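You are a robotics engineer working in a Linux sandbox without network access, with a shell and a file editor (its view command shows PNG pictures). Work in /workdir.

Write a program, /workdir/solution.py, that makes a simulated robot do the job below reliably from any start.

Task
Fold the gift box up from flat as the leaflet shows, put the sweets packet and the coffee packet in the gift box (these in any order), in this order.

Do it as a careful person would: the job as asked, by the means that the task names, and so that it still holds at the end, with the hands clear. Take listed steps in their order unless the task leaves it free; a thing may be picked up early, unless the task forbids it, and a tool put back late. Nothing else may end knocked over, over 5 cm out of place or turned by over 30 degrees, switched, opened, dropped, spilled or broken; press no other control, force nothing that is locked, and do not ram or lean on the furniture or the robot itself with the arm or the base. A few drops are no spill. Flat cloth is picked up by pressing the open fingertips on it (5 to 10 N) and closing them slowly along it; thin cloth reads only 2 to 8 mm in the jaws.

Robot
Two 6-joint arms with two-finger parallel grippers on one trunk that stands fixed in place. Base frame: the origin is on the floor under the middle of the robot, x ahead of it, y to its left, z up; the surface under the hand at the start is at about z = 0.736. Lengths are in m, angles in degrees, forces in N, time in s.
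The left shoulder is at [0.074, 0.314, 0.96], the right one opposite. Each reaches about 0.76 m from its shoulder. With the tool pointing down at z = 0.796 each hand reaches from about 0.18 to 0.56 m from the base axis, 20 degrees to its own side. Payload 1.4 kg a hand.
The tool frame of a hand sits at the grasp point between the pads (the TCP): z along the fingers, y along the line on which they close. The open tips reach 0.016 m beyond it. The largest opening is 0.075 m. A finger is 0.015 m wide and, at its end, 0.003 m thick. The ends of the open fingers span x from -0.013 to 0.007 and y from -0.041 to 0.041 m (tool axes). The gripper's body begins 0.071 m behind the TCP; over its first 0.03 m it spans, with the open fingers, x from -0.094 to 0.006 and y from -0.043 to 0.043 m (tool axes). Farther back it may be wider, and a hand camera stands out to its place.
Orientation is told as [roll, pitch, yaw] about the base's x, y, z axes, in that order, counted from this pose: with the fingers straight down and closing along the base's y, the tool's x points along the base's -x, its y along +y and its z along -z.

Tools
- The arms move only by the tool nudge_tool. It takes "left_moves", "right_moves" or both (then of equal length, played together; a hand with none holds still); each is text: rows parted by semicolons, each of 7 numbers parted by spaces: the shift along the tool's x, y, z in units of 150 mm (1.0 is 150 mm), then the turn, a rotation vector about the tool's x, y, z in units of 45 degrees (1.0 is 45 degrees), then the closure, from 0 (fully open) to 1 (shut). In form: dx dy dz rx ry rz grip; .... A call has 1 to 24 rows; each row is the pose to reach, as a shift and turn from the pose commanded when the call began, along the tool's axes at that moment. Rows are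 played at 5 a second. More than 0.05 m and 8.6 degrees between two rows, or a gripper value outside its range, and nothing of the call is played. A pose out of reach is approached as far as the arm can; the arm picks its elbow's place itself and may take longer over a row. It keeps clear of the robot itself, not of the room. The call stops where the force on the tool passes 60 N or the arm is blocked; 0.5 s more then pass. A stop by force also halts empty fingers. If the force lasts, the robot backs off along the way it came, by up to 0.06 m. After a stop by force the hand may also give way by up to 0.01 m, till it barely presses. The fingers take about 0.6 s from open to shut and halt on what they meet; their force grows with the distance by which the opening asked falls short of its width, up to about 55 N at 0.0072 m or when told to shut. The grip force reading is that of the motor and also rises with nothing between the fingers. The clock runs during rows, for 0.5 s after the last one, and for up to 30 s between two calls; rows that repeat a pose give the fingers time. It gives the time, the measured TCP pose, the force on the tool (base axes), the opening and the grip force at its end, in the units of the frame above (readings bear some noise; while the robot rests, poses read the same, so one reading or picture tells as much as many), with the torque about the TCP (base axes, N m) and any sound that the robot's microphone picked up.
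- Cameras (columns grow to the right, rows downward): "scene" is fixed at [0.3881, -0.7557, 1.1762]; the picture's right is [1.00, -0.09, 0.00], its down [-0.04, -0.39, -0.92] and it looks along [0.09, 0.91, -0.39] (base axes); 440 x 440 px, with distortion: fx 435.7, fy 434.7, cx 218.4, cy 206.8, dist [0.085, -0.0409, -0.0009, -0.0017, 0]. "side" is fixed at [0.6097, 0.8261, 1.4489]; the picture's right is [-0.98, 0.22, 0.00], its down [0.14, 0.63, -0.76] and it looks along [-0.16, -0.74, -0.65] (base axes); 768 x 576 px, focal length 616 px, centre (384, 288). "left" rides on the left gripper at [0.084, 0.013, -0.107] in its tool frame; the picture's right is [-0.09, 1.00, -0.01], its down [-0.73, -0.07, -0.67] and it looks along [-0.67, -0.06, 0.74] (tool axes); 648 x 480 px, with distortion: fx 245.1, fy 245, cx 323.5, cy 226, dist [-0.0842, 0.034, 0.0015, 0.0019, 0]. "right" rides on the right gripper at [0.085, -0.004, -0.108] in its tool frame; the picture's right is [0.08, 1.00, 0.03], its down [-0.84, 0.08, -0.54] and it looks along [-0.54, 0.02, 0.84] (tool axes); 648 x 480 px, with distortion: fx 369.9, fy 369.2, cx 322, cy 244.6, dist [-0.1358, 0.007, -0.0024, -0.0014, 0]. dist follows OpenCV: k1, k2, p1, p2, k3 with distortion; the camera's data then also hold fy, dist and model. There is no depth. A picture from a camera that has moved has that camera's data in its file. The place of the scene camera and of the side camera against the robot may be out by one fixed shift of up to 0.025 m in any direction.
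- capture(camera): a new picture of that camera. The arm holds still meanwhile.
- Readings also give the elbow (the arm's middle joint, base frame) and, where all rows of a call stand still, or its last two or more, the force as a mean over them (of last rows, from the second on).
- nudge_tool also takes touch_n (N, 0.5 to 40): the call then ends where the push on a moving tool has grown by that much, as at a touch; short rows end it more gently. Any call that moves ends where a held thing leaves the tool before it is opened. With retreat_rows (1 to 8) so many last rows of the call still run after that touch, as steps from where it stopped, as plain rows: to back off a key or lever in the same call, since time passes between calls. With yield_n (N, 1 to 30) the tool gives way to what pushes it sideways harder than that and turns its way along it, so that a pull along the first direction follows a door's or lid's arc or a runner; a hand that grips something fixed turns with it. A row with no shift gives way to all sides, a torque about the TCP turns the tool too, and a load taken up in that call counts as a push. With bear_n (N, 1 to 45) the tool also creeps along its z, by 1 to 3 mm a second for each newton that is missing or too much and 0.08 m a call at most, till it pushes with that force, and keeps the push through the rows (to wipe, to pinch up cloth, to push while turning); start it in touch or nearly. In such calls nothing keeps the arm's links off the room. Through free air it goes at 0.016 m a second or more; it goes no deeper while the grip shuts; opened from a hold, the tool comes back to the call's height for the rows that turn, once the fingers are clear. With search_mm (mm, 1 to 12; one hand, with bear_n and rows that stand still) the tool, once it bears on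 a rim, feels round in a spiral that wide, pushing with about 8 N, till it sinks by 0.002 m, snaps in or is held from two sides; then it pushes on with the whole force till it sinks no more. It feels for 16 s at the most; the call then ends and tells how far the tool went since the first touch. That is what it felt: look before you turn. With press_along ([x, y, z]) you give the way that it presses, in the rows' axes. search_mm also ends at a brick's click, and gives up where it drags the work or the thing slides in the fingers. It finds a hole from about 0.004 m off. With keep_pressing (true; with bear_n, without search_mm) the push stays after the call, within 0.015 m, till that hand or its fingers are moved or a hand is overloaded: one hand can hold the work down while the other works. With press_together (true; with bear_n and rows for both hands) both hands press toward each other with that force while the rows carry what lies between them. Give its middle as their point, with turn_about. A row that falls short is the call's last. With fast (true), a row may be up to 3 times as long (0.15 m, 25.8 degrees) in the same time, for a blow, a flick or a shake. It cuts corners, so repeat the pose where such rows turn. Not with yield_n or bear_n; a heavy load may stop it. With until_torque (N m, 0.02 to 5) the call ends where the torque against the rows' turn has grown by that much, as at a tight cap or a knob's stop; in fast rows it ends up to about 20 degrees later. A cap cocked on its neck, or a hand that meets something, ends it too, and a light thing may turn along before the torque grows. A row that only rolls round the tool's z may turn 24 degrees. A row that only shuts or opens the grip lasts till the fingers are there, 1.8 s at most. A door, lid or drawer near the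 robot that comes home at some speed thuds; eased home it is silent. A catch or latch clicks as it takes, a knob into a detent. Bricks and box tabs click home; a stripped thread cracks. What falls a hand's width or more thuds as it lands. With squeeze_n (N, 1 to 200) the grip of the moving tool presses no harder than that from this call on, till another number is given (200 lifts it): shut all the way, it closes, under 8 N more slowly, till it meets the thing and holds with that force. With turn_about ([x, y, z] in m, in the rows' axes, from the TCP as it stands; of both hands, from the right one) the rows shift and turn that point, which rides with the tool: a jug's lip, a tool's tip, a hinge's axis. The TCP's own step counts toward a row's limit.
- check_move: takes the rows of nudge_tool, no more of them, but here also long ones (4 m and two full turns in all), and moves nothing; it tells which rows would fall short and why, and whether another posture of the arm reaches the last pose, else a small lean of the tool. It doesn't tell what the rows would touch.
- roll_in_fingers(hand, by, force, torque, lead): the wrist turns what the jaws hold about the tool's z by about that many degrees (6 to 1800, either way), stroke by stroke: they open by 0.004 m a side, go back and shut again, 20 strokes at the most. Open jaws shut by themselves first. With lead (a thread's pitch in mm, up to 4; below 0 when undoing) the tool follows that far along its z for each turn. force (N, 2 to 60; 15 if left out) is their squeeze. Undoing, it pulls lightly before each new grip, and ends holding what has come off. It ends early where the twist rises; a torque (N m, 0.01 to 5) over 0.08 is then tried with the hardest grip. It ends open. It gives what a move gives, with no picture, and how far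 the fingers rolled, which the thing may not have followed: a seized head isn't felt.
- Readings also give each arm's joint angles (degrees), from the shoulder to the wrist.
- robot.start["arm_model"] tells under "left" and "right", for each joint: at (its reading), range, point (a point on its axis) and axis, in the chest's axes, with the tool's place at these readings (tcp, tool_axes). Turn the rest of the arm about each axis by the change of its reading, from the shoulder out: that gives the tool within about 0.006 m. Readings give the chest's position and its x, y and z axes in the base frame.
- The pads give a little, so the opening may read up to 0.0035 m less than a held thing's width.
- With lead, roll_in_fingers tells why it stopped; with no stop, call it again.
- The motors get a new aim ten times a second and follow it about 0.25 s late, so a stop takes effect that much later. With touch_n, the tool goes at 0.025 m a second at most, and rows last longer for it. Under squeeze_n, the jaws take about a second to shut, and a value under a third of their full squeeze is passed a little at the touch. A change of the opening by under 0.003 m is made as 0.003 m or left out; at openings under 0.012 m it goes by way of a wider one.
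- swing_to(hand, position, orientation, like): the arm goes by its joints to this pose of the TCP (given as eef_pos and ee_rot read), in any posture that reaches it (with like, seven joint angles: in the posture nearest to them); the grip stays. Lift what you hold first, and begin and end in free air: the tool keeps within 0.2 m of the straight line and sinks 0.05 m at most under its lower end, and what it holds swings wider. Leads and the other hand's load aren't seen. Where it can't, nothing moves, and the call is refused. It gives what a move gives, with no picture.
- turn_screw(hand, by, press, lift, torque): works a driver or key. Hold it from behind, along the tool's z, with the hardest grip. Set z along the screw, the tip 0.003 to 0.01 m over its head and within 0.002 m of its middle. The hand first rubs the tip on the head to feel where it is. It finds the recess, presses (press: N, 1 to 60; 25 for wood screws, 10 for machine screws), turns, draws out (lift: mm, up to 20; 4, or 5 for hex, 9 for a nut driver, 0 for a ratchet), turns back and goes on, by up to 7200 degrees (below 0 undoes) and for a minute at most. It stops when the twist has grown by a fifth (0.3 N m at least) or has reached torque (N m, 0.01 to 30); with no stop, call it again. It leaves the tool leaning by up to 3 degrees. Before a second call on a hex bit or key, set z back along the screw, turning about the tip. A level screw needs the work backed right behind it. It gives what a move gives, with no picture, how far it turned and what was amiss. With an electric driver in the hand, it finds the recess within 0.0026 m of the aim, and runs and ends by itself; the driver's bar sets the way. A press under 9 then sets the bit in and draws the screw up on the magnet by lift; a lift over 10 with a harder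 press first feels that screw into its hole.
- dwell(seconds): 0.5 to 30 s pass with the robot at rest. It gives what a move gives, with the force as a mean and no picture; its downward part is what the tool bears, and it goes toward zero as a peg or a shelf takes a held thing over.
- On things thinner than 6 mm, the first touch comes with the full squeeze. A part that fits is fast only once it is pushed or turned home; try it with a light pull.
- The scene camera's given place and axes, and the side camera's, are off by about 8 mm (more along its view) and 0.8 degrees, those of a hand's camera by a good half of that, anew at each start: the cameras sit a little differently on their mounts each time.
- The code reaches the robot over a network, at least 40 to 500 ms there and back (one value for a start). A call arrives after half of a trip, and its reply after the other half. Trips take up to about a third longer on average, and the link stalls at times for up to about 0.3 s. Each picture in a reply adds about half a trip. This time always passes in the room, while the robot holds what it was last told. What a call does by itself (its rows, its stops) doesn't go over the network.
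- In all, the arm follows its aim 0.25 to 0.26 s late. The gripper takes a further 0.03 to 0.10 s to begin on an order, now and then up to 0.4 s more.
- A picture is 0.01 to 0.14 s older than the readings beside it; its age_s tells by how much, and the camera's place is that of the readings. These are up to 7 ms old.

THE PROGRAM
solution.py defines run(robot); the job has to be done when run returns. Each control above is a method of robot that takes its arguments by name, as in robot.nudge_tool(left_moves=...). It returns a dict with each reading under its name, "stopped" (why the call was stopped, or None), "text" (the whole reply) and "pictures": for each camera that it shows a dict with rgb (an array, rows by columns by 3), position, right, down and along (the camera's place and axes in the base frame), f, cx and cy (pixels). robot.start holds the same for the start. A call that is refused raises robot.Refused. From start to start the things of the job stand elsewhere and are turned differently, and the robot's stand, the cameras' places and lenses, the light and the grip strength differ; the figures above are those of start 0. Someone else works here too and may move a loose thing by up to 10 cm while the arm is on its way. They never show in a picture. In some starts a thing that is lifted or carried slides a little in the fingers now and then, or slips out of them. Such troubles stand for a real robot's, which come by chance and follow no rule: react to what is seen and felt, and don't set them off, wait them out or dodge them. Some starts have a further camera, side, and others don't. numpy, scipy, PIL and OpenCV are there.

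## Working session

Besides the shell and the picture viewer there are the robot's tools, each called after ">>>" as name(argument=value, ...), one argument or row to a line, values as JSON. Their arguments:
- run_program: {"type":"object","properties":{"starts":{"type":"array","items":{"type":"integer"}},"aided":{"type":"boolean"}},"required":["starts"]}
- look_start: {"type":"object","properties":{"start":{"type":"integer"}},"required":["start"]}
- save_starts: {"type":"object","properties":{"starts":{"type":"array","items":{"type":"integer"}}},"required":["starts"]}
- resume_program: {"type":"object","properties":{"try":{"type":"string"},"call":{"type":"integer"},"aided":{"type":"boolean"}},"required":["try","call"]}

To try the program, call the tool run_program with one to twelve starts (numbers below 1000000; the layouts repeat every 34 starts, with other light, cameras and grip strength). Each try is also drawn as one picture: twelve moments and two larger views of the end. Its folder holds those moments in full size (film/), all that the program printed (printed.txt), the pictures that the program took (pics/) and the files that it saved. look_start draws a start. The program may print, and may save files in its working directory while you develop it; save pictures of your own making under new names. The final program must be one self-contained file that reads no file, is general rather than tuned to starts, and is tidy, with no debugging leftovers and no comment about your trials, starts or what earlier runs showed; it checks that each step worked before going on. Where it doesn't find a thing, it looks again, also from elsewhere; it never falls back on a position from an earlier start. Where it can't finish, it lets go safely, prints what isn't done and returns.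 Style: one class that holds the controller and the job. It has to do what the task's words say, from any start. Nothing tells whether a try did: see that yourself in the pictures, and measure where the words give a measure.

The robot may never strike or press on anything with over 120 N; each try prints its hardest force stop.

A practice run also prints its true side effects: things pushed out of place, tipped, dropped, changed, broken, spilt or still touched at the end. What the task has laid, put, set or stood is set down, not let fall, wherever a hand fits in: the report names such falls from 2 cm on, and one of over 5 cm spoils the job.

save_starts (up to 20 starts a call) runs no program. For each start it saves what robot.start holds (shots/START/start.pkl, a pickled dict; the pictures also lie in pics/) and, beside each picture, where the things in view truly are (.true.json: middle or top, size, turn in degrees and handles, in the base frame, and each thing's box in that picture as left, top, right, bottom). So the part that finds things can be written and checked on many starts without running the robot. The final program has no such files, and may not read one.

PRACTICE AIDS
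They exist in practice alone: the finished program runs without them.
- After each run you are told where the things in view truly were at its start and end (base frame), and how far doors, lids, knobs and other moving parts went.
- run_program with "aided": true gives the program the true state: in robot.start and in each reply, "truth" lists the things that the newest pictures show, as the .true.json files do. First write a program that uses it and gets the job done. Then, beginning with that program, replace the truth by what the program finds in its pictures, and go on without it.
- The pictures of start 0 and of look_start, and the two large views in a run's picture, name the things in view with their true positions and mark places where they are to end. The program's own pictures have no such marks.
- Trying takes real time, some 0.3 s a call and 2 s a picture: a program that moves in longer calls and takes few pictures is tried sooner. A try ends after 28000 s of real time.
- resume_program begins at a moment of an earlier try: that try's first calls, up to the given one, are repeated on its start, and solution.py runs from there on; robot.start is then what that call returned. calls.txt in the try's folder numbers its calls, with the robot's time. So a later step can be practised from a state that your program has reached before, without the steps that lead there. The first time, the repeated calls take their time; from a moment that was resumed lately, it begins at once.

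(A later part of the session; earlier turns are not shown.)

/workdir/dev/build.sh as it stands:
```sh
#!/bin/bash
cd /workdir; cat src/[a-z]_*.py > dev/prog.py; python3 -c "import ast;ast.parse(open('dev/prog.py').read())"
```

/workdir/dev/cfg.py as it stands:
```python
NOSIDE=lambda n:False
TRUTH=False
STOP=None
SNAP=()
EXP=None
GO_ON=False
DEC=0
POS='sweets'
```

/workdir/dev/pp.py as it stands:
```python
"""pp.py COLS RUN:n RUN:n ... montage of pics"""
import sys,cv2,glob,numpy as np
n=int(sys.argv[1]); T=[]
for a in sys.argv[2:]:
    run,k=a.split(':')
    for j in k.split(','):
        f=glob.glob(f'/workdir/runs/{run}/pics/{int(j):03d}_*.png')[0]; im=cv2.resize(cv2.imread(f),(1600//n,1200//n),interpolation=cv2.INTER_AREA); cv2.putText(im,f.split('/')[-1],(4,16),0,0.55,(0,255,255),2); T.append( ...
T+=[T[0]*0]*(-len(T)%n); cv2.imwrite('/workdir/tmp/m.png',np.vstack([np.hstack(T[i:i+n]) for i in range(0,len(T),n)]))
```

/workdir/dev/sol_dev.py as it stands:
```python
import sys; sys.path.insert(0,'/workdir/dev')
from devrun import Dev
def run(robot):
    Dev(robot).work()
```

View /workdir/tmp/m.png

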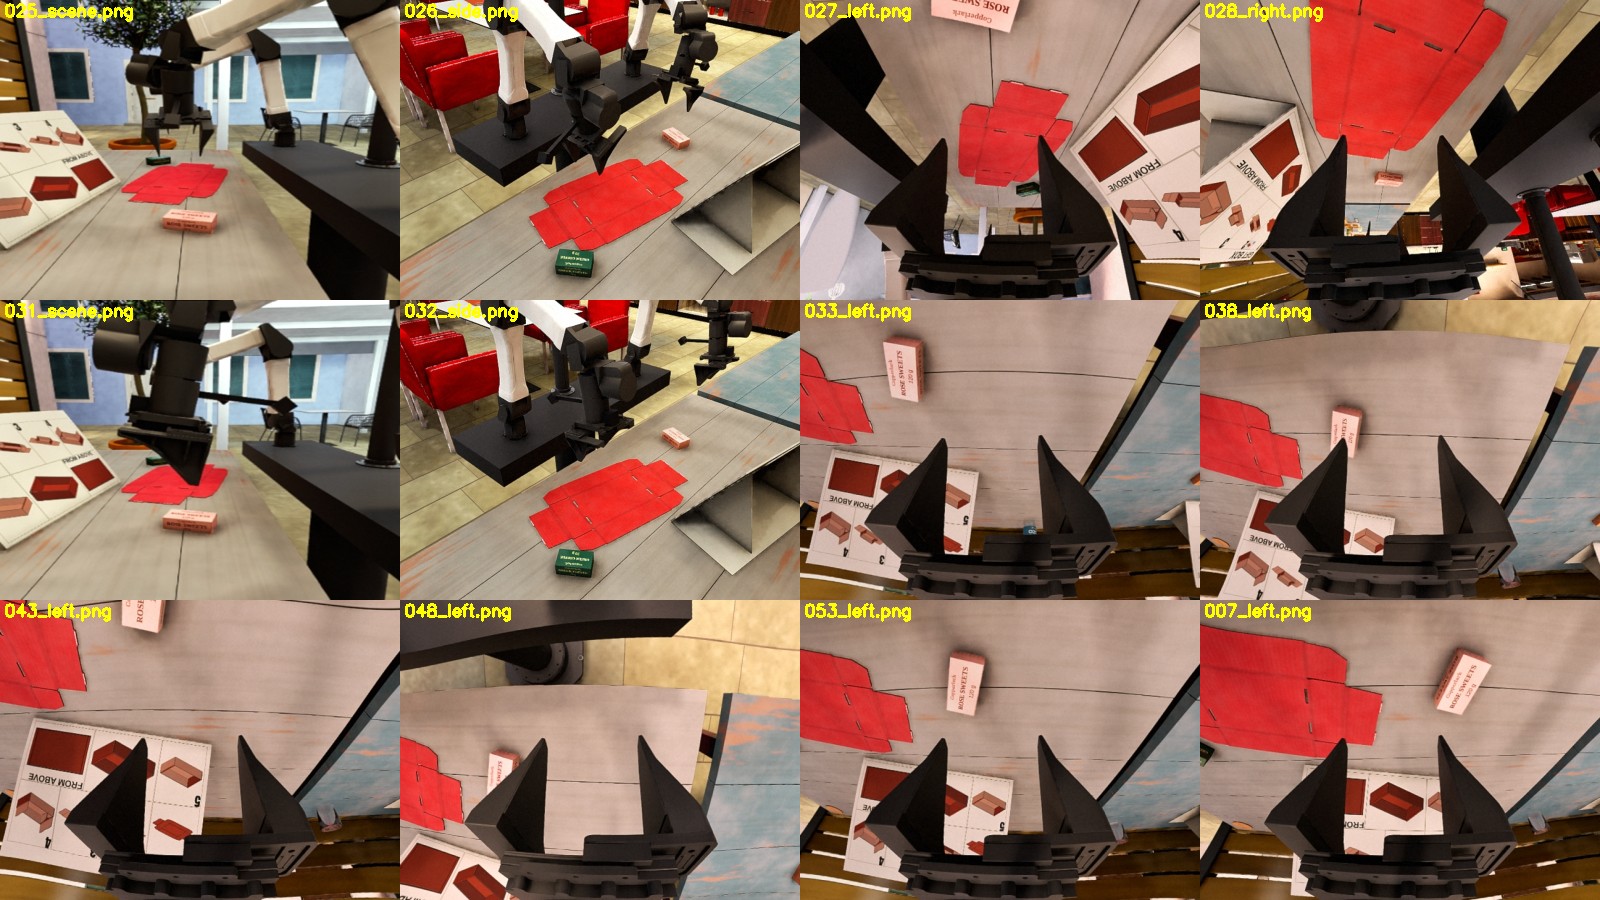

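```bash
cd /workdir; cat > tmp/a.py <<'E'
import cv2,numpy as np
for f,pts in (('053_left',[(165,75),(160,100),(168,57),(230,80),(120,60)]),('007_left',[(262,62),(250,100),(243,75),(330,80)]),('032_side',[(276,134),(272,143),(240,160),(300,170)]),('031_scene',[(190,215),(190,227),(130,230),(250,240)])):
    im=cv2.imread(f'runs/128_start154/pics/{f}.png')[...,::-1]; h,w=im.shape[:2]
    print(f,[np.median(im[int(y*h/300)-2:int(y*h/300)+3,int(x*w/400)-2:int(x*w/400)+3].reshape(-1,3),0).astype(int).tolist() for x,y in pts])
E
python3 tmp/a.py; cat runs/128_start154/pics/053_left.json; ls runs | wc -l; du -sh runs; df -h . | tail -1; nproc
```

```text
053_left [[247, 191, 173], [230, 168, 148], [161, 85, 68], [186, 156, 140], [180, 150, 134]]
007_left [[255, 216, 200], [254, 220, 206], [95, 68, 55], [201, 169, 152]]
032_side [[245, 199, 179], [171, 88, 59], [209, 166, 142], [188, 172, 148]]
031_scene [[252, 192, 168], [115, 54, 36], [185, 168, 142], [177, 161, 133]]
{"position": [0.2401, 0.2009, 1.0189], "right": [0.0994, 0.99, -0.1003], "down": [0.6296, 0.0154, 0.7767], "along": [0.7705, -0.1404, -0.6218], "f": 287.6, "cx": 321.9, "cy": 244.2, "fy": 288.4, "dist": [-0.1431, 0.0257, 0.0001, 0.0016, 0], "model": "radial", "age_s": 0.037}232
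13G	runs
/dev/vda        252G   15G   67G  18% /
2
```

```bash
cd /workdir; cat runs/128_start159/printed.txt; ls runs/128_start159/pics | grep png | tr '\n' ' '; tail -5 runs/128_start159/calls.txt | cut -c1-200
```

```text
Setback with locking the left end: rolling the left end over did not succeed
Setback with locking the left end: rolling the left end over did not succeed
Setback with locking the left end: rolling the left end over did not succeed
Stopped: locking the left end did not succeed. Not done: fold ends, pack packets
000_left.png 000_right.png 000_scene.png 000_side.png 004_scene.png 005_side.png 006_left.png 007_right.png 009_scene.png 010_side.png 011_left.png 012_right.png 014_scene.png 015_side.png 016_left.png 017_right.png 019_scene.png 020_side.png 021_left.png 022_right.png 024_scene.png 025_side.png 026_left.png 027_right.png 033_left.png 095_left.png 098_scene.png 099_side.png 100_left.png 101_right.png 120_scene.png 121_side.png 122_left.png 123_right.png 139_scene.png 140_side.png 141_left.png 142_right.png 159_scene.png 160_side.png 161_left.png 162_right.png 178_scene.png 179_side.png 180_left.png 181_right.png 190_scene.png 191_side.png 192_left.png 207_scene.png 208_side.png 209_left.png 218_scene.png 219_side.png 220_left.png 224_scene.png 225_side.png 226_left.png 227_right.png 235_scene.png 236_side.png 237_left.png 246_scene.png 247_side.png 248_left.png 252_scene.png 253_side.png 254_left.png 255_right.png 263_scene.png 264_side.png 265_right.png 273_scene.png 274_side.png 275_right.png 279_scene.png 280_side.png 281_left.png 282_right.png 290_scene.png 291_side.png 292_right.png 300_scene.png 301_side.png 302_right.png 306_scene.png 307_side.png 308_right.png 342_scene.png 343_side.png 344_right.png 355_scene.png 356_side.png 357_right.png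 361_scene.png 362_side.png 363_right.png 367_scene.png 368_side.png 369_left.png 370_right.png 378_scene.png 379_side.png 380_left.png 413_scene.png 414_side.png 415_left.png 425_scene.png 426_side.png 427_left.png 450_scene.png 451_side.png 452_left.png 475_scene.png 476_side.png 477_left.png 481_scene.png 482_side.png 483_left.png 511_scene.png 512_side.png 513_left.png 538_scene.png 539_side.png 540_left.png 563_scene.png 564_side.png 565_left.png 569_scene.png 570_side.png 571_left.png 593_scene.png 594_side.png 595_left.png 600_scene.png 601_side.png 602_left.png 603_right.png 611_scene.png 612_side.png 613_left.png 635_scene.png 636_side.png 637_left.png 641_scene.png 642_side.png 643_left.png 665_scene.png 666_side.png 667_left.png 689_scene.png 690_side.png 691_left.png 695_scene.png 696_side.png 697_left.png 719_scene.png 720_side.png 721_left.png 725_scene.png 726_side.png 727_left.png 749_scene.png 750_side.png 751_left.png 755_scene.png 756_side.png 757_left.png 779_scene.png 780_side.png 781_left.png 786_scene.png 787_side.png 788_left.png 789_right.png 797_scene.png 798_side.png 799_left.png 821_scene.png 822_side.png 823_left.png 845_scene.png 846_side.png 847_left.png 869_scene.png 870_side.png 871_left.png 875_scene.png 876_side.png 877_left.png 899_scene.png 900_side.png 901_left.png 905_scene.png 906_side.png 907_left.png 929_scene.png 930_side.png 931_left.png 935_scene.png 936_side.png 937_left.png 959_scene.png 960_side.png 961_left.png 966_scene.png 967_side.png 968_left.png 969_right.png 927 1590.8 s capture
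928 1590.9 s capture
929 1591.1 s capture
930 1596.0 s swing_to
931 1596.8 s swing_to
```

```bash
cd /workdir; python3 dev/pp.py 4 128_start159:380,415,427,452,477,483,513,540,565,602,637,968
```

```text
(no output)
```

View /workdir/tmp/m.png

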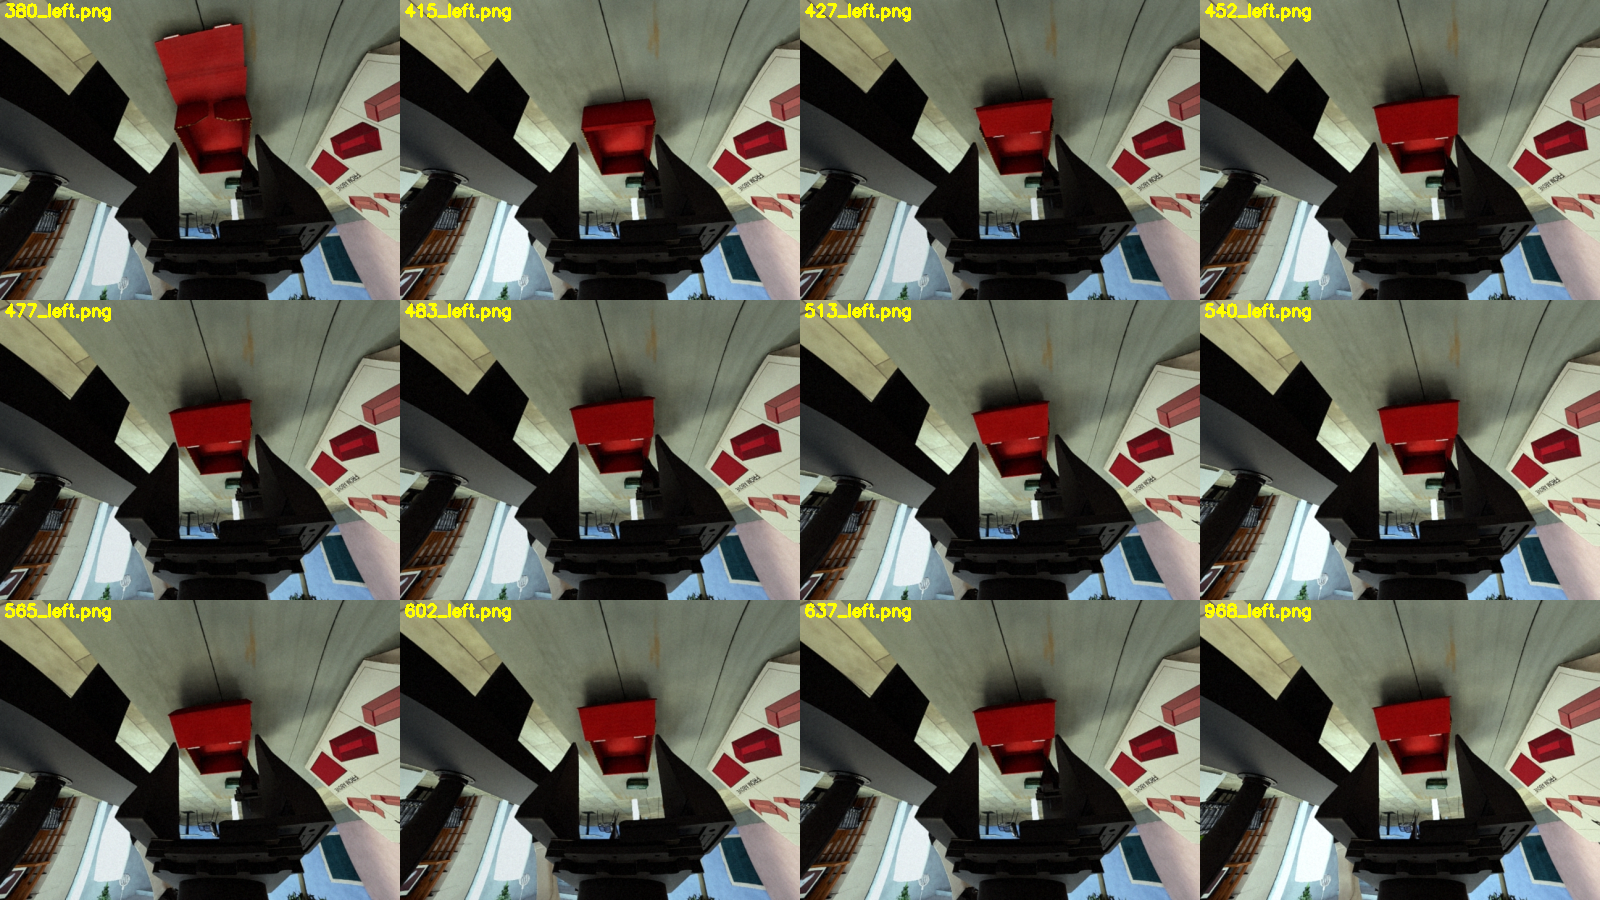

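```bash
cd /workdir; dev/build.sh; cp dev/sol_dev.py solution.py
```

```text
(no output)
```

>>> run_program(
  starts=[159,154,163],
  aided=true,
)

```text
start 159: the program ran to its end; ended at 890 s after 611 calls; force stops 0; side effects: none; picture: runs/132_start159/film.png
truly, at the start (base frame, m): gift box middle [0.428, 0.075, 0.749], turned 47.0 degrees; sweets packet middle [0.345, 0.299, 0.764], turned 145.0 degrees; gift box inside top [0.425, 0.078, 0.751], turned 47.0 degrees; coffee packet middle [0.441, -0.369, 0.764], turned -11.0 degrees; gift box left inner wall middle [0.29, -0.072, 0.749], turned to 0.0 degrees (shut 90.0, open 0.0); gift box left wall top middle [0.311, -0.048, 0.749], turned to 0.0 degrees (shut 90.0, open 0.0); gift box left outer wall middle [0.334, -0.025, 0.749], turned to 0.0 degrees (shut 90.0, open 0.0); gift box left front ear middle [0.404, -0.087, 0.749], turned to 0.0 degrees (shut 90.0, open 0.0); gift box left back ear middle [0.267, 0.042, 0.749], turned to 0.0 degrees (shut 90.0, open 0.0); gift box front wall middle [0.497, 0.01, 0.749], turned to 0.0 degrees (shut 90.0, open 0.0); gift box back wall middle [0.358, 0.141, 0.749], turned to 0.0 degrees (shut 90.0, open 0.0); gift box right back ear middle [0.451, 0.238, 0.749], turned to 0.0 degrees (shut 90.0, open 0.0); gift box right front ear middle [0.589, 0.109, 0.749], turned to 0.0 degrees (shut 90.0, open 0.0); gift box right outer wall middle [0.522, 0.176, 0.749], turned to 0.0 degrees (shut 90.0, open 0.0)
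truly, at the end (base frame, m): gift box middle [0.388, -0.009, 0.749], turned 90.0 degrees; sweets packet middle [0.379, 0.037, 0.766], turned 179.0 degrees; coffee packet middle [0.389, -0.056, 0.766], turned -1.0 degrees; gift box left wall top middle [0.387, -0.114, 0.808], turned to 82.5 degrees (shut 90.0, open 0.0); gift box right wall top middle [0.388, 0.096, 0.807], turned to 88.0 degrees (shut 90.0, open 0.0); gift box left outer wall middle [0.387, -0.118, 0.778], turned to 89.6 degrees (shut 90.0, open 0.0); gift box left inner wall middle [0.387, -0.111, 0.779], turned to 96.7 degrees (shut 90.0, open 0.0); gift box right outer wall middle [0.388, 0.099, 0.778], turned to 89.5 degrees (shut 90.0, open 0.0); gift box left back ear middle [0.35, -0.114, 0.777], turned to 89.6 degrees (shut 90.0, open 0.0); gift box left front ear middle [0.424, -0.115, 0.777], turned to 89.6 degrees (shut 90.0, open 0.0); gift box right inner wall middle [0.388, 0.092, 0.779], turned to 91.3 degrees (shut 90.0, open 0.0); gift box right front ear middle [0.425, 0.096, 0.777], turned to 89.6 degrees (shut 90.0, open 0.0); gift box right back ear middle [0.351, 0.096, 0.777], turned to 89.6 degrees (shut 90.0, open 0.0); gift box back wall middle [0.321, -0.009, 0.778], turned to 89.4 degrees (shut 90.0, open 0.0); gift box front wall middle [0.455, -0.01, 0.778], turned to 89.0 degrees (shut 90.0, open 0.0); leaflet middle [0.781, -0.07, 0.88], turned -82.0 degrees
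truly, parts that move: gift box left inner wall turns from 90 (shut) to 0 (open) degrees: 0 at the start, 0 to 111.1 on the way, 96.7 at the end; gift box left wall top turns from 90 (shut) to 0 (open) degrees: 0 at the start, 0 to 91.3 on the way, 82.5 at the end; gift box left outer wall turns from 90 (shut) to 0 (open) degrees: 0 at the start, 0 to 90.4 on the way, 89.6 at the end; gift box left front ear turns from 90 (shut) to 0 (open) degrees: 0 at the start, 0 to 155.4 on the way, 89.6 at the end; gift box left back ear turns from 90 (shut) to 0 (open) degrees: 0 at the start, -33 to 149.4 on the way, 89.6 at the end; gift box front wall turns from 90 (shut) to 0 (open) degrees: 0 at the start, 0 to 112.5 on the way, 89 at the end; gift box back wall turns from 90 (shut) to 0 (open) degrees: 0 at the start, 0 to 149.8 on the way, 89.4 at the end; gift box right back ear turns from 90 (shut) to 0 (open) degrees: 0 at the start, -33 to 147.8 on the way, 89.6 at the end

start 154: the program ran to its end; ended at 48 s after 54 calls; force stops 0; side effects: none; picture: runs/132_start154/film.png
truly, at the start (base frame, m): gift box middle [0.383, -0.232, 0.746], turned -107.0 degrees; sweets packet middle [0.373, 0.129, 0.759], turned 161.0 degrees; gift box inside top [0.387, -0.234, 0.747], turned -107.0 degrees; coffee packet middle [0.458, -0.465, 0.761], turned -147.0 degrees; gift box left front ear middle [0.333, -0.076, 0.746], turned to 0.0 degrees (shut 90.0, open 0.0); gift box left inner wall middle [0.442, -0.039, 0.746], turned to 0.0 degrees (shut 90.0, open 0.0); gift box left wall top middle [0.433, -0.07, 0.746], turned to 0.0 degrees (shut 90.0, open 0.0); gift box left outer wall middle [0.424, -0.101, 0.746], turned to 0.0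 degrees (shut 90.0, open 0.0); gift box front wall middle [0.292, -0.204, 0.746], turned to 0.0 degrees (shut 90.0, open 0.0); gift box right inner wall middle [0.325, -0.425, 0.746], turned to 0.0 degrees (shut 90.0, open 0.0); gift box left back ear middle [0.513, -0.131, 0.746], turned to 0.0 degrees (shut 90.0, open 0.0); gift box right front ear middle [0.254, -0.334, 0.746], turned to 0.0 degrees (shut 90.0, open 0.0); gift box right wall top middle [0.334, -0.395, 0.746], turned to 0.0 degrees (shut 90.0, open 0.0); gift box right outer wall middle [0.343, -0.364, 0.746], turned to 0.0 degrees (shut 90.0, open 0.0); gift box back wall middle [0.475, -0.26, 0.746], turned to 0.0 degrees (shut 90.0, open 0.0); gift box right back ear middle [0.434, -0.389, 0.746], turned to 0.0 degrees (shut 90.0, open 0.0)
truly, at the end (base frame, m): gift box middle [0.383, -0.232, 0.746], turned -107.0 degrees; sweets packet middle [0.373, 0.129, 0.759], turned 161.0 degrees; gift box inside top [0.387, -0.234, 0.747], turned -107.0 degrees; coffee packet middle [0.458, -0.465, 0.761], turned -147.0 degrees; gift box front wall middle [0.292, -0.204, 0.746], turned to 0.0 degrees (shut 90.0, open 0.0); gift box left front ear middle [0.333, -0.076, 0.746], turned to 0.0 degrees (shut 90.0, open 0.0); gift box left outer wall middle [0.424, -0.101, 0.746], turned to 0.0 degrees (shut 90.0, open 0.0); gift box right front ear middle [0.254, -0.334, 0.746], turned to 0.0 degrees (shut 90.0, open 0.0); gift box back wall middle [0.475, -0.26, 0.746], turned to 0.0 degrees (shut 90.0, open 0.0); gift box right outer wall middle [0.343, -0.364, 0.746], turned to 0.0 degrees (shut 90.0, open 0.0); gift box left wall top middle [0.433, -0.07, 0.746], turned to 0.0 degrees (shut 90.0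, open 0.0); gift box right wall top middle [0.334, -0.395, 0.746], turned to 0.0 degrees (shut 90.0, open 0.0); gift box left back ear middle [0.513, -0.131, 0.746], turned to 0.0 degrees (shut 90.0, open 0.0); gift box left inner wall middle [0.442, -0.039, 0.746], turned to 0.0 degrees (shut 90.0, open 0.0); gift box right back ear middle [0.434, -0.389, 0.746], turned to 0.0 degrees (shut 90.0, open 0.0); gift box right inner wall middle [0.325, -0.425, 0.746], turned to 0.0 degrees (shut 90.0, open 0.0)
truly, parts that move: gift box left front ear turns from 90 (shut) to 0 (open) degrees: 0 at the start, 0 to 0 on the way, 0 at the end; gift box left inner wall turns from 90 (shut) to 0 (open) degrees: 0 at the start, 0 to 0 on the way, 0 at the end; gift box left wall top turns from 90 (shut) to 0 (open) degrees: 0 at the start, 0 to 0 on the way, 0 at the end; gift box left outer wall turns from 90 (shut) to 0 (open) degrees: 0 at the start, 0 to 0 on the way, 0 at the end; gift box front wall turns from 90 (shut) to 0 (open) degrees: 0 at the start, 0 to 0 on the way, 0 at the end; gift box right inner wall turns from 90 (shut) to 0 (open) degrees: 0 at the start, 0 to 0 on the way, 0 at the end; gift box left back ear turns from 90 (shut) to 0 (open) degrees: 0 at the start, 0 to 0 on the way, 0 at the end; gift box right front ear turns from 90 (shut) to 0 (open) degrees: 0 at the start, 0 to 0 on the way, 0 at the end

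start 163: the program ran to its end; ended at 839 s after 508 calls; force stops 0; side effects: none; picture: runs/132_start163/film.png
truly, at the start (base frame, m): gift box middle [0.452, -0.063, 0.733], turned -60.0 degrees; sweets packet middle [0.336, 0.217, 0.747], turned -155.0 degrees; gift box inside top [0.456, -0.061, 0.734], turned -60.0 degrees; coffee packet middle [0.491, -0.456, 0.749], turned 62.0 degrees; gift box left wall top middle [0.367, 0.084, 0.733], turned to 0.0 degrees (shut 90.0, open 0.0); gift box left inner wall middle [0.351, 0.111, 0.733], turned to 0.0 degrees (shut 90.0, open 0.0); gift box left outer wall middle [0.383, 0.056, 0.733], turned to 0.0 degrees (shut 90.0, open 0.0); gift box left front ear middle [0.303, 0.006, 0.733], turned to 0.0 degrees (shut 90.0, open 0.0); gift box right front ear middle [0.438, -0.227, 0.733], turned to 0.0 degrees (shut 90.0, open 0.0); gift box front wall middle [0.369, -0.111, 0.733], turned to 0.0 degrees (shut 90.0, open 0.0); gift box left back ear middle [0.466, 0.1, 0.733], turned to 0.0 degrees (shut 90.0, open 0.0); gift box right outer wall middle [0.521, -0.182, 0.733], turned to 0.0 degrees (shut 90.0, open 0.0); gift box right wall top middle [0.537, -0.21, 0.733], turned to 0.0 degrees (shut 90.0, open 0.0); gift box right inner wall middle [0.553, -0.238, 0.733], turned to 0.0 degrees (shut 90.0, open 0.0); gift box back wall middle [0.535, -0.015, 0.733], turned to 0.0 degrees (shut 90.0, open 0.0); gift box right back ear middle [0.601, -0.133, 0.733], turned to 0.0 degrees (shut 90.0, open 0.0)
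truly, at the end (base frame, m): gift box middle [0.379, -0.001, 0.733], turned -90.0 degrees; sweets packet middle [0.376, 0.043, 0.75], turned 180.0 degrees; gift box inside top [0.383, -0.001, 0.734], turned -90.0 degrees; coffee packet middle [0.374, -0.048, 0.751], turned 0.0 degrees; gift box right wall top middle [0.379, -0.106, 0.791], turned to 90.1 degrees (shut 90.0, open 0.0); gift box left wall top middle [0.379, 0.104, 0.791], turned to 88.8 degrees (shut 90.0, open 0.0); gift box right outer wall middle [0.379, -0.11, 0.762], turned to 89.5 degrees (shut 90.0, open 0.0); gift box right inner wall middle [0.379, -0.103, 0.762], turned to 89.2 degrees (shut 90.0, open 0.0); gift box left outer wall middle [0.379, 0.107, 0.762], turned to 89.5 degrees (shut 90.0, open 0.0); gift box right front ear middle [0.342, -0.106, 0.761], turned to 89.6 degrees (shut 90.0, open 0.0); gift box right back ear middle [0.416, -0.106, 0.761], turned to 89.6 degrees (shut 90.0, open 0.0); gift box left inner wall middle [0.379, 0.1, 0.762], turned to 90.5 degrees (shut 90.0, open 0.0); gift box left back ear middle [0.416, 0.104, 0.761], turned to 89.6 degrees (shut 90.0, open 0.0); gift box left front ear middle [0.342, 0.104, 0.761], turned to 89.6 degrees (shut 90.0, open 0.0); gift box front wall middle [0.312, -0.001, 0.762], turned to 89.4 degrees (shut 90.0, open 0.0); gift box back wall middle [0.446, -0.001, 0.762], turned to 89.4 degrees (shut 90.0, open 0.0)
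truly, parts that move: gift box left wall top turns from 90 (shut) to 0 (open) degrees: 0 at the start, 0 to 98 on the way, 88.8 at the end; gift box left inner wall turns from 90 (shut) to 0 (open) degrees: 0 at the start, 0 to 108.1 on the way, 90.5 at the end; gift box left outer wall turns from 90 (shut) to 0 (open) degrees: 0 at the start, 0 to 90.4 on the way, 89.5 at the end; gift box left front ear turns from 90 (shut) to 0 (open) degrees: 0 at the start, -28.3 to 144.6 on the way, 89.6 at the end; gift box right front ear turns from 90 (shut) to 0 (open) degrees: 0 at the start, -28.3 to 151.7 on the way, 89.6 at the end; gift box front wall turns from 90 (shut) to 0 (open) degrees: 0 at the start, 0 to 148.7 on the way, 89.4 at the end; gift box left back ear turns from 90 (shut) to 0 (open) degrees: 0 at the start, 0 to 152.1 on the way, 89.6 at the end; gift box right outer wall turns from 90 (shut) to 0 (open) degrees: 0 at the start, 0 to 89.8 on the way, 89.5 at the end
```

```bash
cd /workdir; cp tmp/fallback_128.py solution.py; grep -v '^ALL\|^STRIDES' runs/132_start159/log.txt | sed -n '/locking the right/,/packing/p' | cut -c1-170; cat runs/132_start154/log.txt | cut -c1-200; sed -n '372,412p' runs/128_start159/calls.txt | cut -c1-100 | tr '\n' ';'; cat dev/res.py
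```

```text
== 62 locking the right end
== 63 rolling the right end over
look30 506s q0.83 [399,34,1] W[79,87] L[83,91] R[84,89] err[-2,7,2] z-2
  64[lift] 516s m[-1,8,1] W[81,87] L[85,91|1,0,0] R[86,89|12,6,6] |r [24,-209,20] lag[-2,4,8] F[7,-4,-4] w0 g38.9
  65[swung] 520s m[0,3,1] W[81,87] L[85,91|1,0,0] R[86,89|70,6,5] |r [26,-136,82] lag[-2,3,6] F[8,-3,-2] w0 g39.0
  66[back] 523s m[0,4,1] W[81,87] L[85,91|1,0,0] R[86,89|39,1,1] |r [25,-159,18] lag[-2,1,-1] F[1,-1,3] w0 g39.2
  67[upright] 529s m[0,7,1] W[81,87] L[85,91|1,0,0] R[90,90|90,1,1] |r [22,-105,41] lag[0,-1,3] F[7,-4,-4] w0 g38.8
  68[rolled] 541s m[0,2,1] W[84,87] L[85,91|1,0,0] R[89,90|88,87,43] |r [-7,-73,34] lag[-2,1,2] F[-4,-1,4] w46 g1.5
  69[deep] 544s m[0,5,1] W[85,87] L[85,91|1,0,0] R[93,90|90,91,55] |r [-8,-106,19] lag[1,-4,-5] F[0,-1,8] w36 g0.7
   !! stopped in row 9 (right hand): the held thing left the tool; the commanded pose is now the measured one
  70[narrow] 548s m[0,5,1] W[85,87] L[85,91|1,0,0] R[90,90|90,70,108] |r [-3,-112,12] lag[-5,-2,0] F[2,2,0] w13 g0.1
  71[top] 549s m[0,5,1] W[85,87] L[85,91|1,0,0] R[90,90|90,70,108] |r [-4,-109,35] lag[-4,-4,-9] F[0,0,-2] w13 g0.0
   !! stopped in row 6 (right hand): the held thing left the tool; the commanded pose is now the measured one
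  72[stroke] 553s m[0,5,1] W[85,87] L[85,91|1,0,0] R[90,90|90,69,111] |r [-1,-109,29] lag[-7,-3,-19] F[-2,0,15] w8 g51.3
  73[top] 556s m[0,5,1] W[85,87] L[85,91|1,0,0] R[90,90|90,70,104] |r [-4,-107,24] lag[-4,-6,2] F[2,1,-7] w13 g1.3
   !! stopped in row 8 (right hand): the held thing left the tool; the commanded pose is now the measured one
  74[stroke] 560s m[0,5,1] W[85,87] L[85,91|1,0,0] R[90,90|90,72,108] |r [-2,-107,6] lag[-6,-5,4] F[4,2,5] w10 g2.1
  75[top] 562s m[0,5,1] W[85,87] L[85,91|1,0,0] R[90,90|90,74,106] |r [-6,-108,34] lag[-2,-6,-8] F[0,-1,-4] w14 g0.1
  76[stroke] 566s m[0,5,1] W[85,87] L[85,91|1,0,0] R[90,90|90,78,102] |r [-4,-111,4] lag[-4,-1,6] F[0,3,3] w14 g0.6
  77[top] 568s m[0,5,1] W[85,87] L[85,91|1,0,0] R[90,90|90,78,102] |r [-4,-110,32] lag[-3,-4,-6] F[-1,0,-4] w14 g0.0
  78[stroke] 571s m[0,5,1] W[85,87] L[85,91|1,0,0] R[90,90|90,79,100] |r [-2,-110,5] lag[-6,-2,5] F[0,0,2] w14 g0.2
look31 579s q0.94 [388,50,1] W[84,86] L[82,91] R[79,89|89,75,103] err[-6,1,0] z-2 TRUE W[85,87] L[85,91|1,0,0] R[90,90|90,79,100]
   !! heard: click, click
  79[press] 592s m[0,0,0] W[87,88] L[85,91|1,0,0] R[90,90|90,80,99] |r [1,-103,57] lag[-1,2,5] F[-2,0,20] w11 g0.1
  80[press] 598s m[0,0,0] W[88,88] L[85,91|1,0,0] R[90,90|90,82,97] |r [3,-99,58] lag[-3,2,4] F[1,3,16] w11 g0.0
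look32 605s q0.94 [388,50,1] W[88,88] L[81,89] R[89,89|89,83,96] err[-6,1,0] z-2 TRUE W[88,88] L[85,91|1,0,0] R[90,90|90,83,97]
== 81 locking the left end
== 82 rolling the left end over
look33 611s q0.95 [384,6,0] W[88,88] L[79,89] R[89,89|89,83,96] err[-5,2,0] z-2 TRUE W[88,88] L[85,91|1,0,0] R[90,90|90,83,97]
look34 616s q0.96 [383,6,0] W[88,87] L[82,88] R[89,89|89,83,96] err[-6,2,0] z-1
  83[pinched] 624s m[4,-1,1] W[88,88] L[85,91] R[90,90|90,82,97] |r [72,-56,38] lag[-4,-4,-4] F[9,4,1] w2 g55.2
look35 629s q0.84 [395,-26,0] W[88,87] L[82,87] R[89,89|89,83,96] err[-3,2,-1] z-2
  84[lift] 639s m[-5,-16,-2] tilt2 W[88,89] L[85,91|8,5,4] R[90,90|90,82,97] |l [19,208,22] lag[3,-3,6] F[6,4,-5] w0 g42.5
  85[swung] 644s m[1,-5,-2] tilt2 W[88,89] L[87,91|62,6,5] R[90,90|90,82,97] |l [30,141,81] lag[-2,-2,7] F[7,3,-3] w0 g42.3
  86[back] 646s m[1,-6,-2] tilt2 W[88,89] L[85,91|35,2,1] R[90,90|90,82,97] |l [21,159,16] lag[1,0,1] F[0,1,3] w0 g42.7
  87[upright] 652s m[0,-8,-2] tilt2 W[88,89] L[89,91|86,1,1] R[90,90|90,82,97] |l [22,104,43] lag[0,3,1] F[1,3,-3] w0 g42.2
  88[rolled] 664s m[0,-2,-1] W[88,87] L[89,89|87,90,40] R[90,90|90,82,97] |l [-8,71,37] lag[-1,1,-1] F[-1,-2,5] w47 g0.3
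  89[deep] 667s m[1,-6,-1] W[88,87] L[90,90|89,98,53] R[90,90|90,82,97] |l [-7,104,14] lag[0,7,-1] F[0,1,5] w35 g1.7
   !! stopped in row 9 (left hand): the held thing left the tool; the commanded pose is now the measured one
   !! heard: click, click
  90[narrow] 670s m[1,-6,-1] W[88,87] L[90,90|90,80,99] R[90,90|90,82,97] |l [-5,109,9] lag[-3,5,3] F[6,-5,-1] w13 g0.9
look36 677s q0.94 [390,-55,0] W[88,87] L[81,84|85,60,111] R[89,89|88,83,96] err[-4,5,0] z-2 TRUE W[89,88] L[90,90|90,80,99] R[90,90|90,82,97]
  91[press] 689s m[0,1,0] W[89,87] L[90,90|90,88,92] R[90,90|90,82,97] |l [1,100,59] lag[-1,0,3] F[-2,2,21] w11 g0.1
  92[press] 695s m[0,1,0] W[89,87] L[90,90|90,88,91] R[90,90|90,82,97] |l [0,98,60] lag[0,-2,2] F[2,0,16] w11 g0.1
look37 702s q0.96 [390,-52,0] W[89,88] L[89,89|88,83,96] R[89,89|88,83,96] err[-4,6,0] z-2 TRUE W[89,89] L[90,90|90,88,91] R[90,90|90,82,97]
look38 708s q0.95 [386,-3,1] W[89,88] L[89,89|88,83,96] R[89,89|88,83,96] err[-4,7,0] z-2 TRUE W[89,89] L[90,90|90,88,91] R[90,90|90,82,97]
look39 714s q0.96 [382,-6,0] W[89,88] L[89,89|87,82,96] R[89,89|88,83,96] err[-6,3,0] z-1 TRUE W[89,89] L[90,90|90,88,91] R[90,90|90,82,97]
== 93 packing the packets
cams ['scene', 'side']
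look1 5s q0.94 [390,-228,-17] W[0,0] err[7,4,0] z0
look2 10s q0.94 [388,-226,-16] W[0,0] err[5,6,0] z-1
look3 14s q0.91 [390,-227,-16] W[0,0] err[7,5,1] z-1
look4 18s q0.95 [391,-225,-16] W[0,0] err[8,7,1] z-2
look5 22s q0.94 [392,-225,-16] W[0,0] err[9,7,1] z-1
GAVE UP the sweets packet is not to be seen
time 48 real 57 cpu 10
372 586.9 s nudge_tool;373 587.9 s nudge_tool;374 590.2 s nudge_tool;375 591.4 s nudge_tool;376 593.0 s nudge_tool;377 596.8 s nudge_tool;378 596.9 s capture;379 597.1 s capture;380 597.2 s capture;381 604.8 s nudge_tool;382 605.6 s nudge_tool;383 609.6 s nudge_tool;384 611.2 s nudge_tool;385 612.1 s nudge_tool;386 615.9 s nudge_tool;387 617.3 s nudge_tool;388 618.2 s nudge_tool;389 623.3 s nudge_tool;390 623.4 s capture;391 623.5 s capture;392 623.7 s capture;393 630.0 s nudge_tool;394 631.4 s nudge_tool;395 633.8 s nudge_tool;396 638.3 s nudge_tool;397 641.3 s nudge_tool;398 643.7 s nudge_tool;399 645.1 s nudge_tool;400 647.3 s nudge_tool;401 648.7 s nudge_tool;402 650.1 s nudge_tool;403 652.4 s nudge_tool;404 653.8 s nudge_tool;405 655.2 s nudge_tool;406 657.4 s nudge_tool;407 658.8 s nudge_tool;408 660.2 s nudge_tool;409 662.4 s nudge_tool;410 663.8 s nudge_tool;411 665.0 s nudge_tool;412 666.6 s nudge_tool;"""res.py RUN K: prepare resuming from snapshot K"""
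import sys,pickle; sys.path.insert(0,'/workdir/dev')
run,k=sys.argv[1],int(sys.argv[2]); f=open(f'/workdir/runs/{run}/states.pkl','rb'); S=pickle.load(f)
if isinstance(S,list): S=S[k][1]
else:
    for _ in range(k): S=pickle.load(f)
pickle.dump(S,open('/workdir/tmp/state.pkl','wb')); t=S['reading']['time']
L=[l.split() for l in open(f'/workdir/runs/{run}/calls.txt') if l[0].isdigit()]
print('time',t,[l for l in L if abs(float(l[1])-t)<0.35 and 'capture' not in l])
```

```bash
cd /workdir; awk '{printf "%s:%s%s ", $1,$2,($4=="capture"?"C":($4=="swing_to"?"S":""))}' runs/128_start159/calls.txt | tr ' ' '\n' | sed -n '340,420p' | tr '\n' ' '; echo; grep -n swing runs/128_start159/calls.txt | tr '\n' ';'; head -3 runs/128_start159/calls.txt; cat dev/exp.py | tail -40; for f in runs/*/log.txt; do n=$(grep -c '^== .*rolling the' $f); [ $n -gt 2 ] && echo $f $n; done
```

```text
340:518.2 341:520.5 342:522.1 343:523.5 344:525.3 345:525.4C 346:525.5C 347:525.7C 348:530.1 349:531.5 350:533.1 351:534.8 352:539.6 353:542.4 354:547.9 355:550.1 356:555.6 357:559.6 358:562.7 359:565.5 360:566.3 361:567.7 362:569.7 363:570.9 364:573.2 365:574.6 366:576.8 367:578.2 368:579.6 369:581.9 370:583.3 371:584.7 372:586.9 373:587.9 374:590.2 375:591.4 376:593.0 377:596.8 378:596.9C 379:597.1C 380:597.2C 381:604.8 382:605.6 383:609.6 384:611.2 385:612.1 386:615.9 387:617.3 388:618.2 389:623.3 390:623.4C 391:623.5C 392:623.7C 393:630.0 394:631.4 395:633.8 396:638.3 397:641.3 398:643.7 399:645.1 400:647.3 401:648.7 402:650.1 403:652.4 404:653.8 405:655.2 406:657.4 407:658.8 408:660.2 409:662.4 410:663.8 411:665.0 412:666.6 413:670.7 414:670.8C 415:670.9C 416:671.1C 417:677.3 418:678.7 419:681.2 420:685.6 
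1:1 0.8 s swing_to;2:2 1.6 s swing_to;497:497 826.2 s swing_to;557:557 934.3 s swing_to;558:558 935.1 s swing_to;743:743 1263.7 s swing_to;744:744 1264.5 s swing_to;923:923 1587.8 s swing_to;924:924 1588.6 s swing_to;930:930 1596.0 s swing_to;931:931 1596.8 s swing_to;1 0.8 s swing_to
2 1.6 s swing_to
3 5.0 s nudge_tool
        Refused=real.Refused
        def nudge_tool(_,**k): seen.append(k); return real.nudge_tool(**k)
    s.robot._r=P()
    def raw(a,n,fmt="0 0 0 0 0 0 %.5f"):
        s.reading=s.robot.nudge_tool(left_moves=';'.join([fmt%(1-a/75)]*n),squeeze_n=1); s.arms[side].opening=a
    ways={'move':lambda a:s.move(side,s.aim(side,opening=a),hold=2,squeeze_n=1),'raw3':lambda a:raw(a,3),'raw1':lambda a:raw(a,1)}
    for n,f in ways.items():
        for seq in (-3,-1.1),(-2.6,-1.1),(-2.2,-1.6),(-3,-1.6):
            o=[]
            for rep in range(4):
                f(s.width(side)+round(70-s.width(side))); d=[]
                for c in seq: w=s.width(side); f(w+c); d.append(f'{w-s.width(side):.1f}')
                o.append('/'.join(d))
            s.log('ASK',n,seq,*o)
        s.log('ASK',seen[-1])

I=lambda v:str(np.round(v).astype(int).tolist()).replace(' ','')
def hidden(s):
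    s.let_go()
    try: s.put_aside('coffee',s.pick_up('coffee')); s.log('ASIDE',s.th['coffee packet']['centre'])
    except RuntimeError as e: s.log('ASIDE',e); s.let_go(); s.look_round()
    tipped(s,False)

def tipped(s,prep=True):
    if prep:
        s.prepare()
        for name in PACKETS: s.put_aside(name,s.pick_up(name))
    g=s.grasp
    for name,off in (('sweets',22),('sweets',-25),('coffee',25),('coffee',-25)):
        def shifted(side,place):
            w=g(side,place); return w and changed(w,pose=pose(off*rot(place[2]*Z)@X)@w.pose)
        s.grasp=shifted
        def st(): s.robot.capture(camera=H); t=s.th[name+' packet']; return f"z{(t['centre'][2]-z0)*1e3:.0f} t{t['tilt']} g{s.squeeze(side)} lag{I(s.lag(side))}"
        try:
            side=s.pick_up(name); H=SIDE_NAME[side]; p=s.packets[name].copy(); z0=s.th[name+' packet']['centre'][2]
            s.bring(name,side,[(p,10),(p,100)],hold=4); o=[st()]
            s.bring(name,side,[(p,12)],step=12); o+=[st()]
            n=s.note; s.note=lambda tag,side:(n(tag,side),o.append(st()) if tag=='set down' else 0)
            s.set_down(name,side,p,0); del s.note; s.log('TIP',name,off,' | '.join(o+[st()])); s.look_under_hand(name,side)
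        except RuntimeError as e: s.log('TIP',name,e); s.__dict__.pop('note',0); s.let_go(); s.look_round()
runs/056_start57/log.txt 3
runs/056_start60/log.txt 26
runs/056_start62/log.txt 4
runs/063_start1/log.txt 3
```

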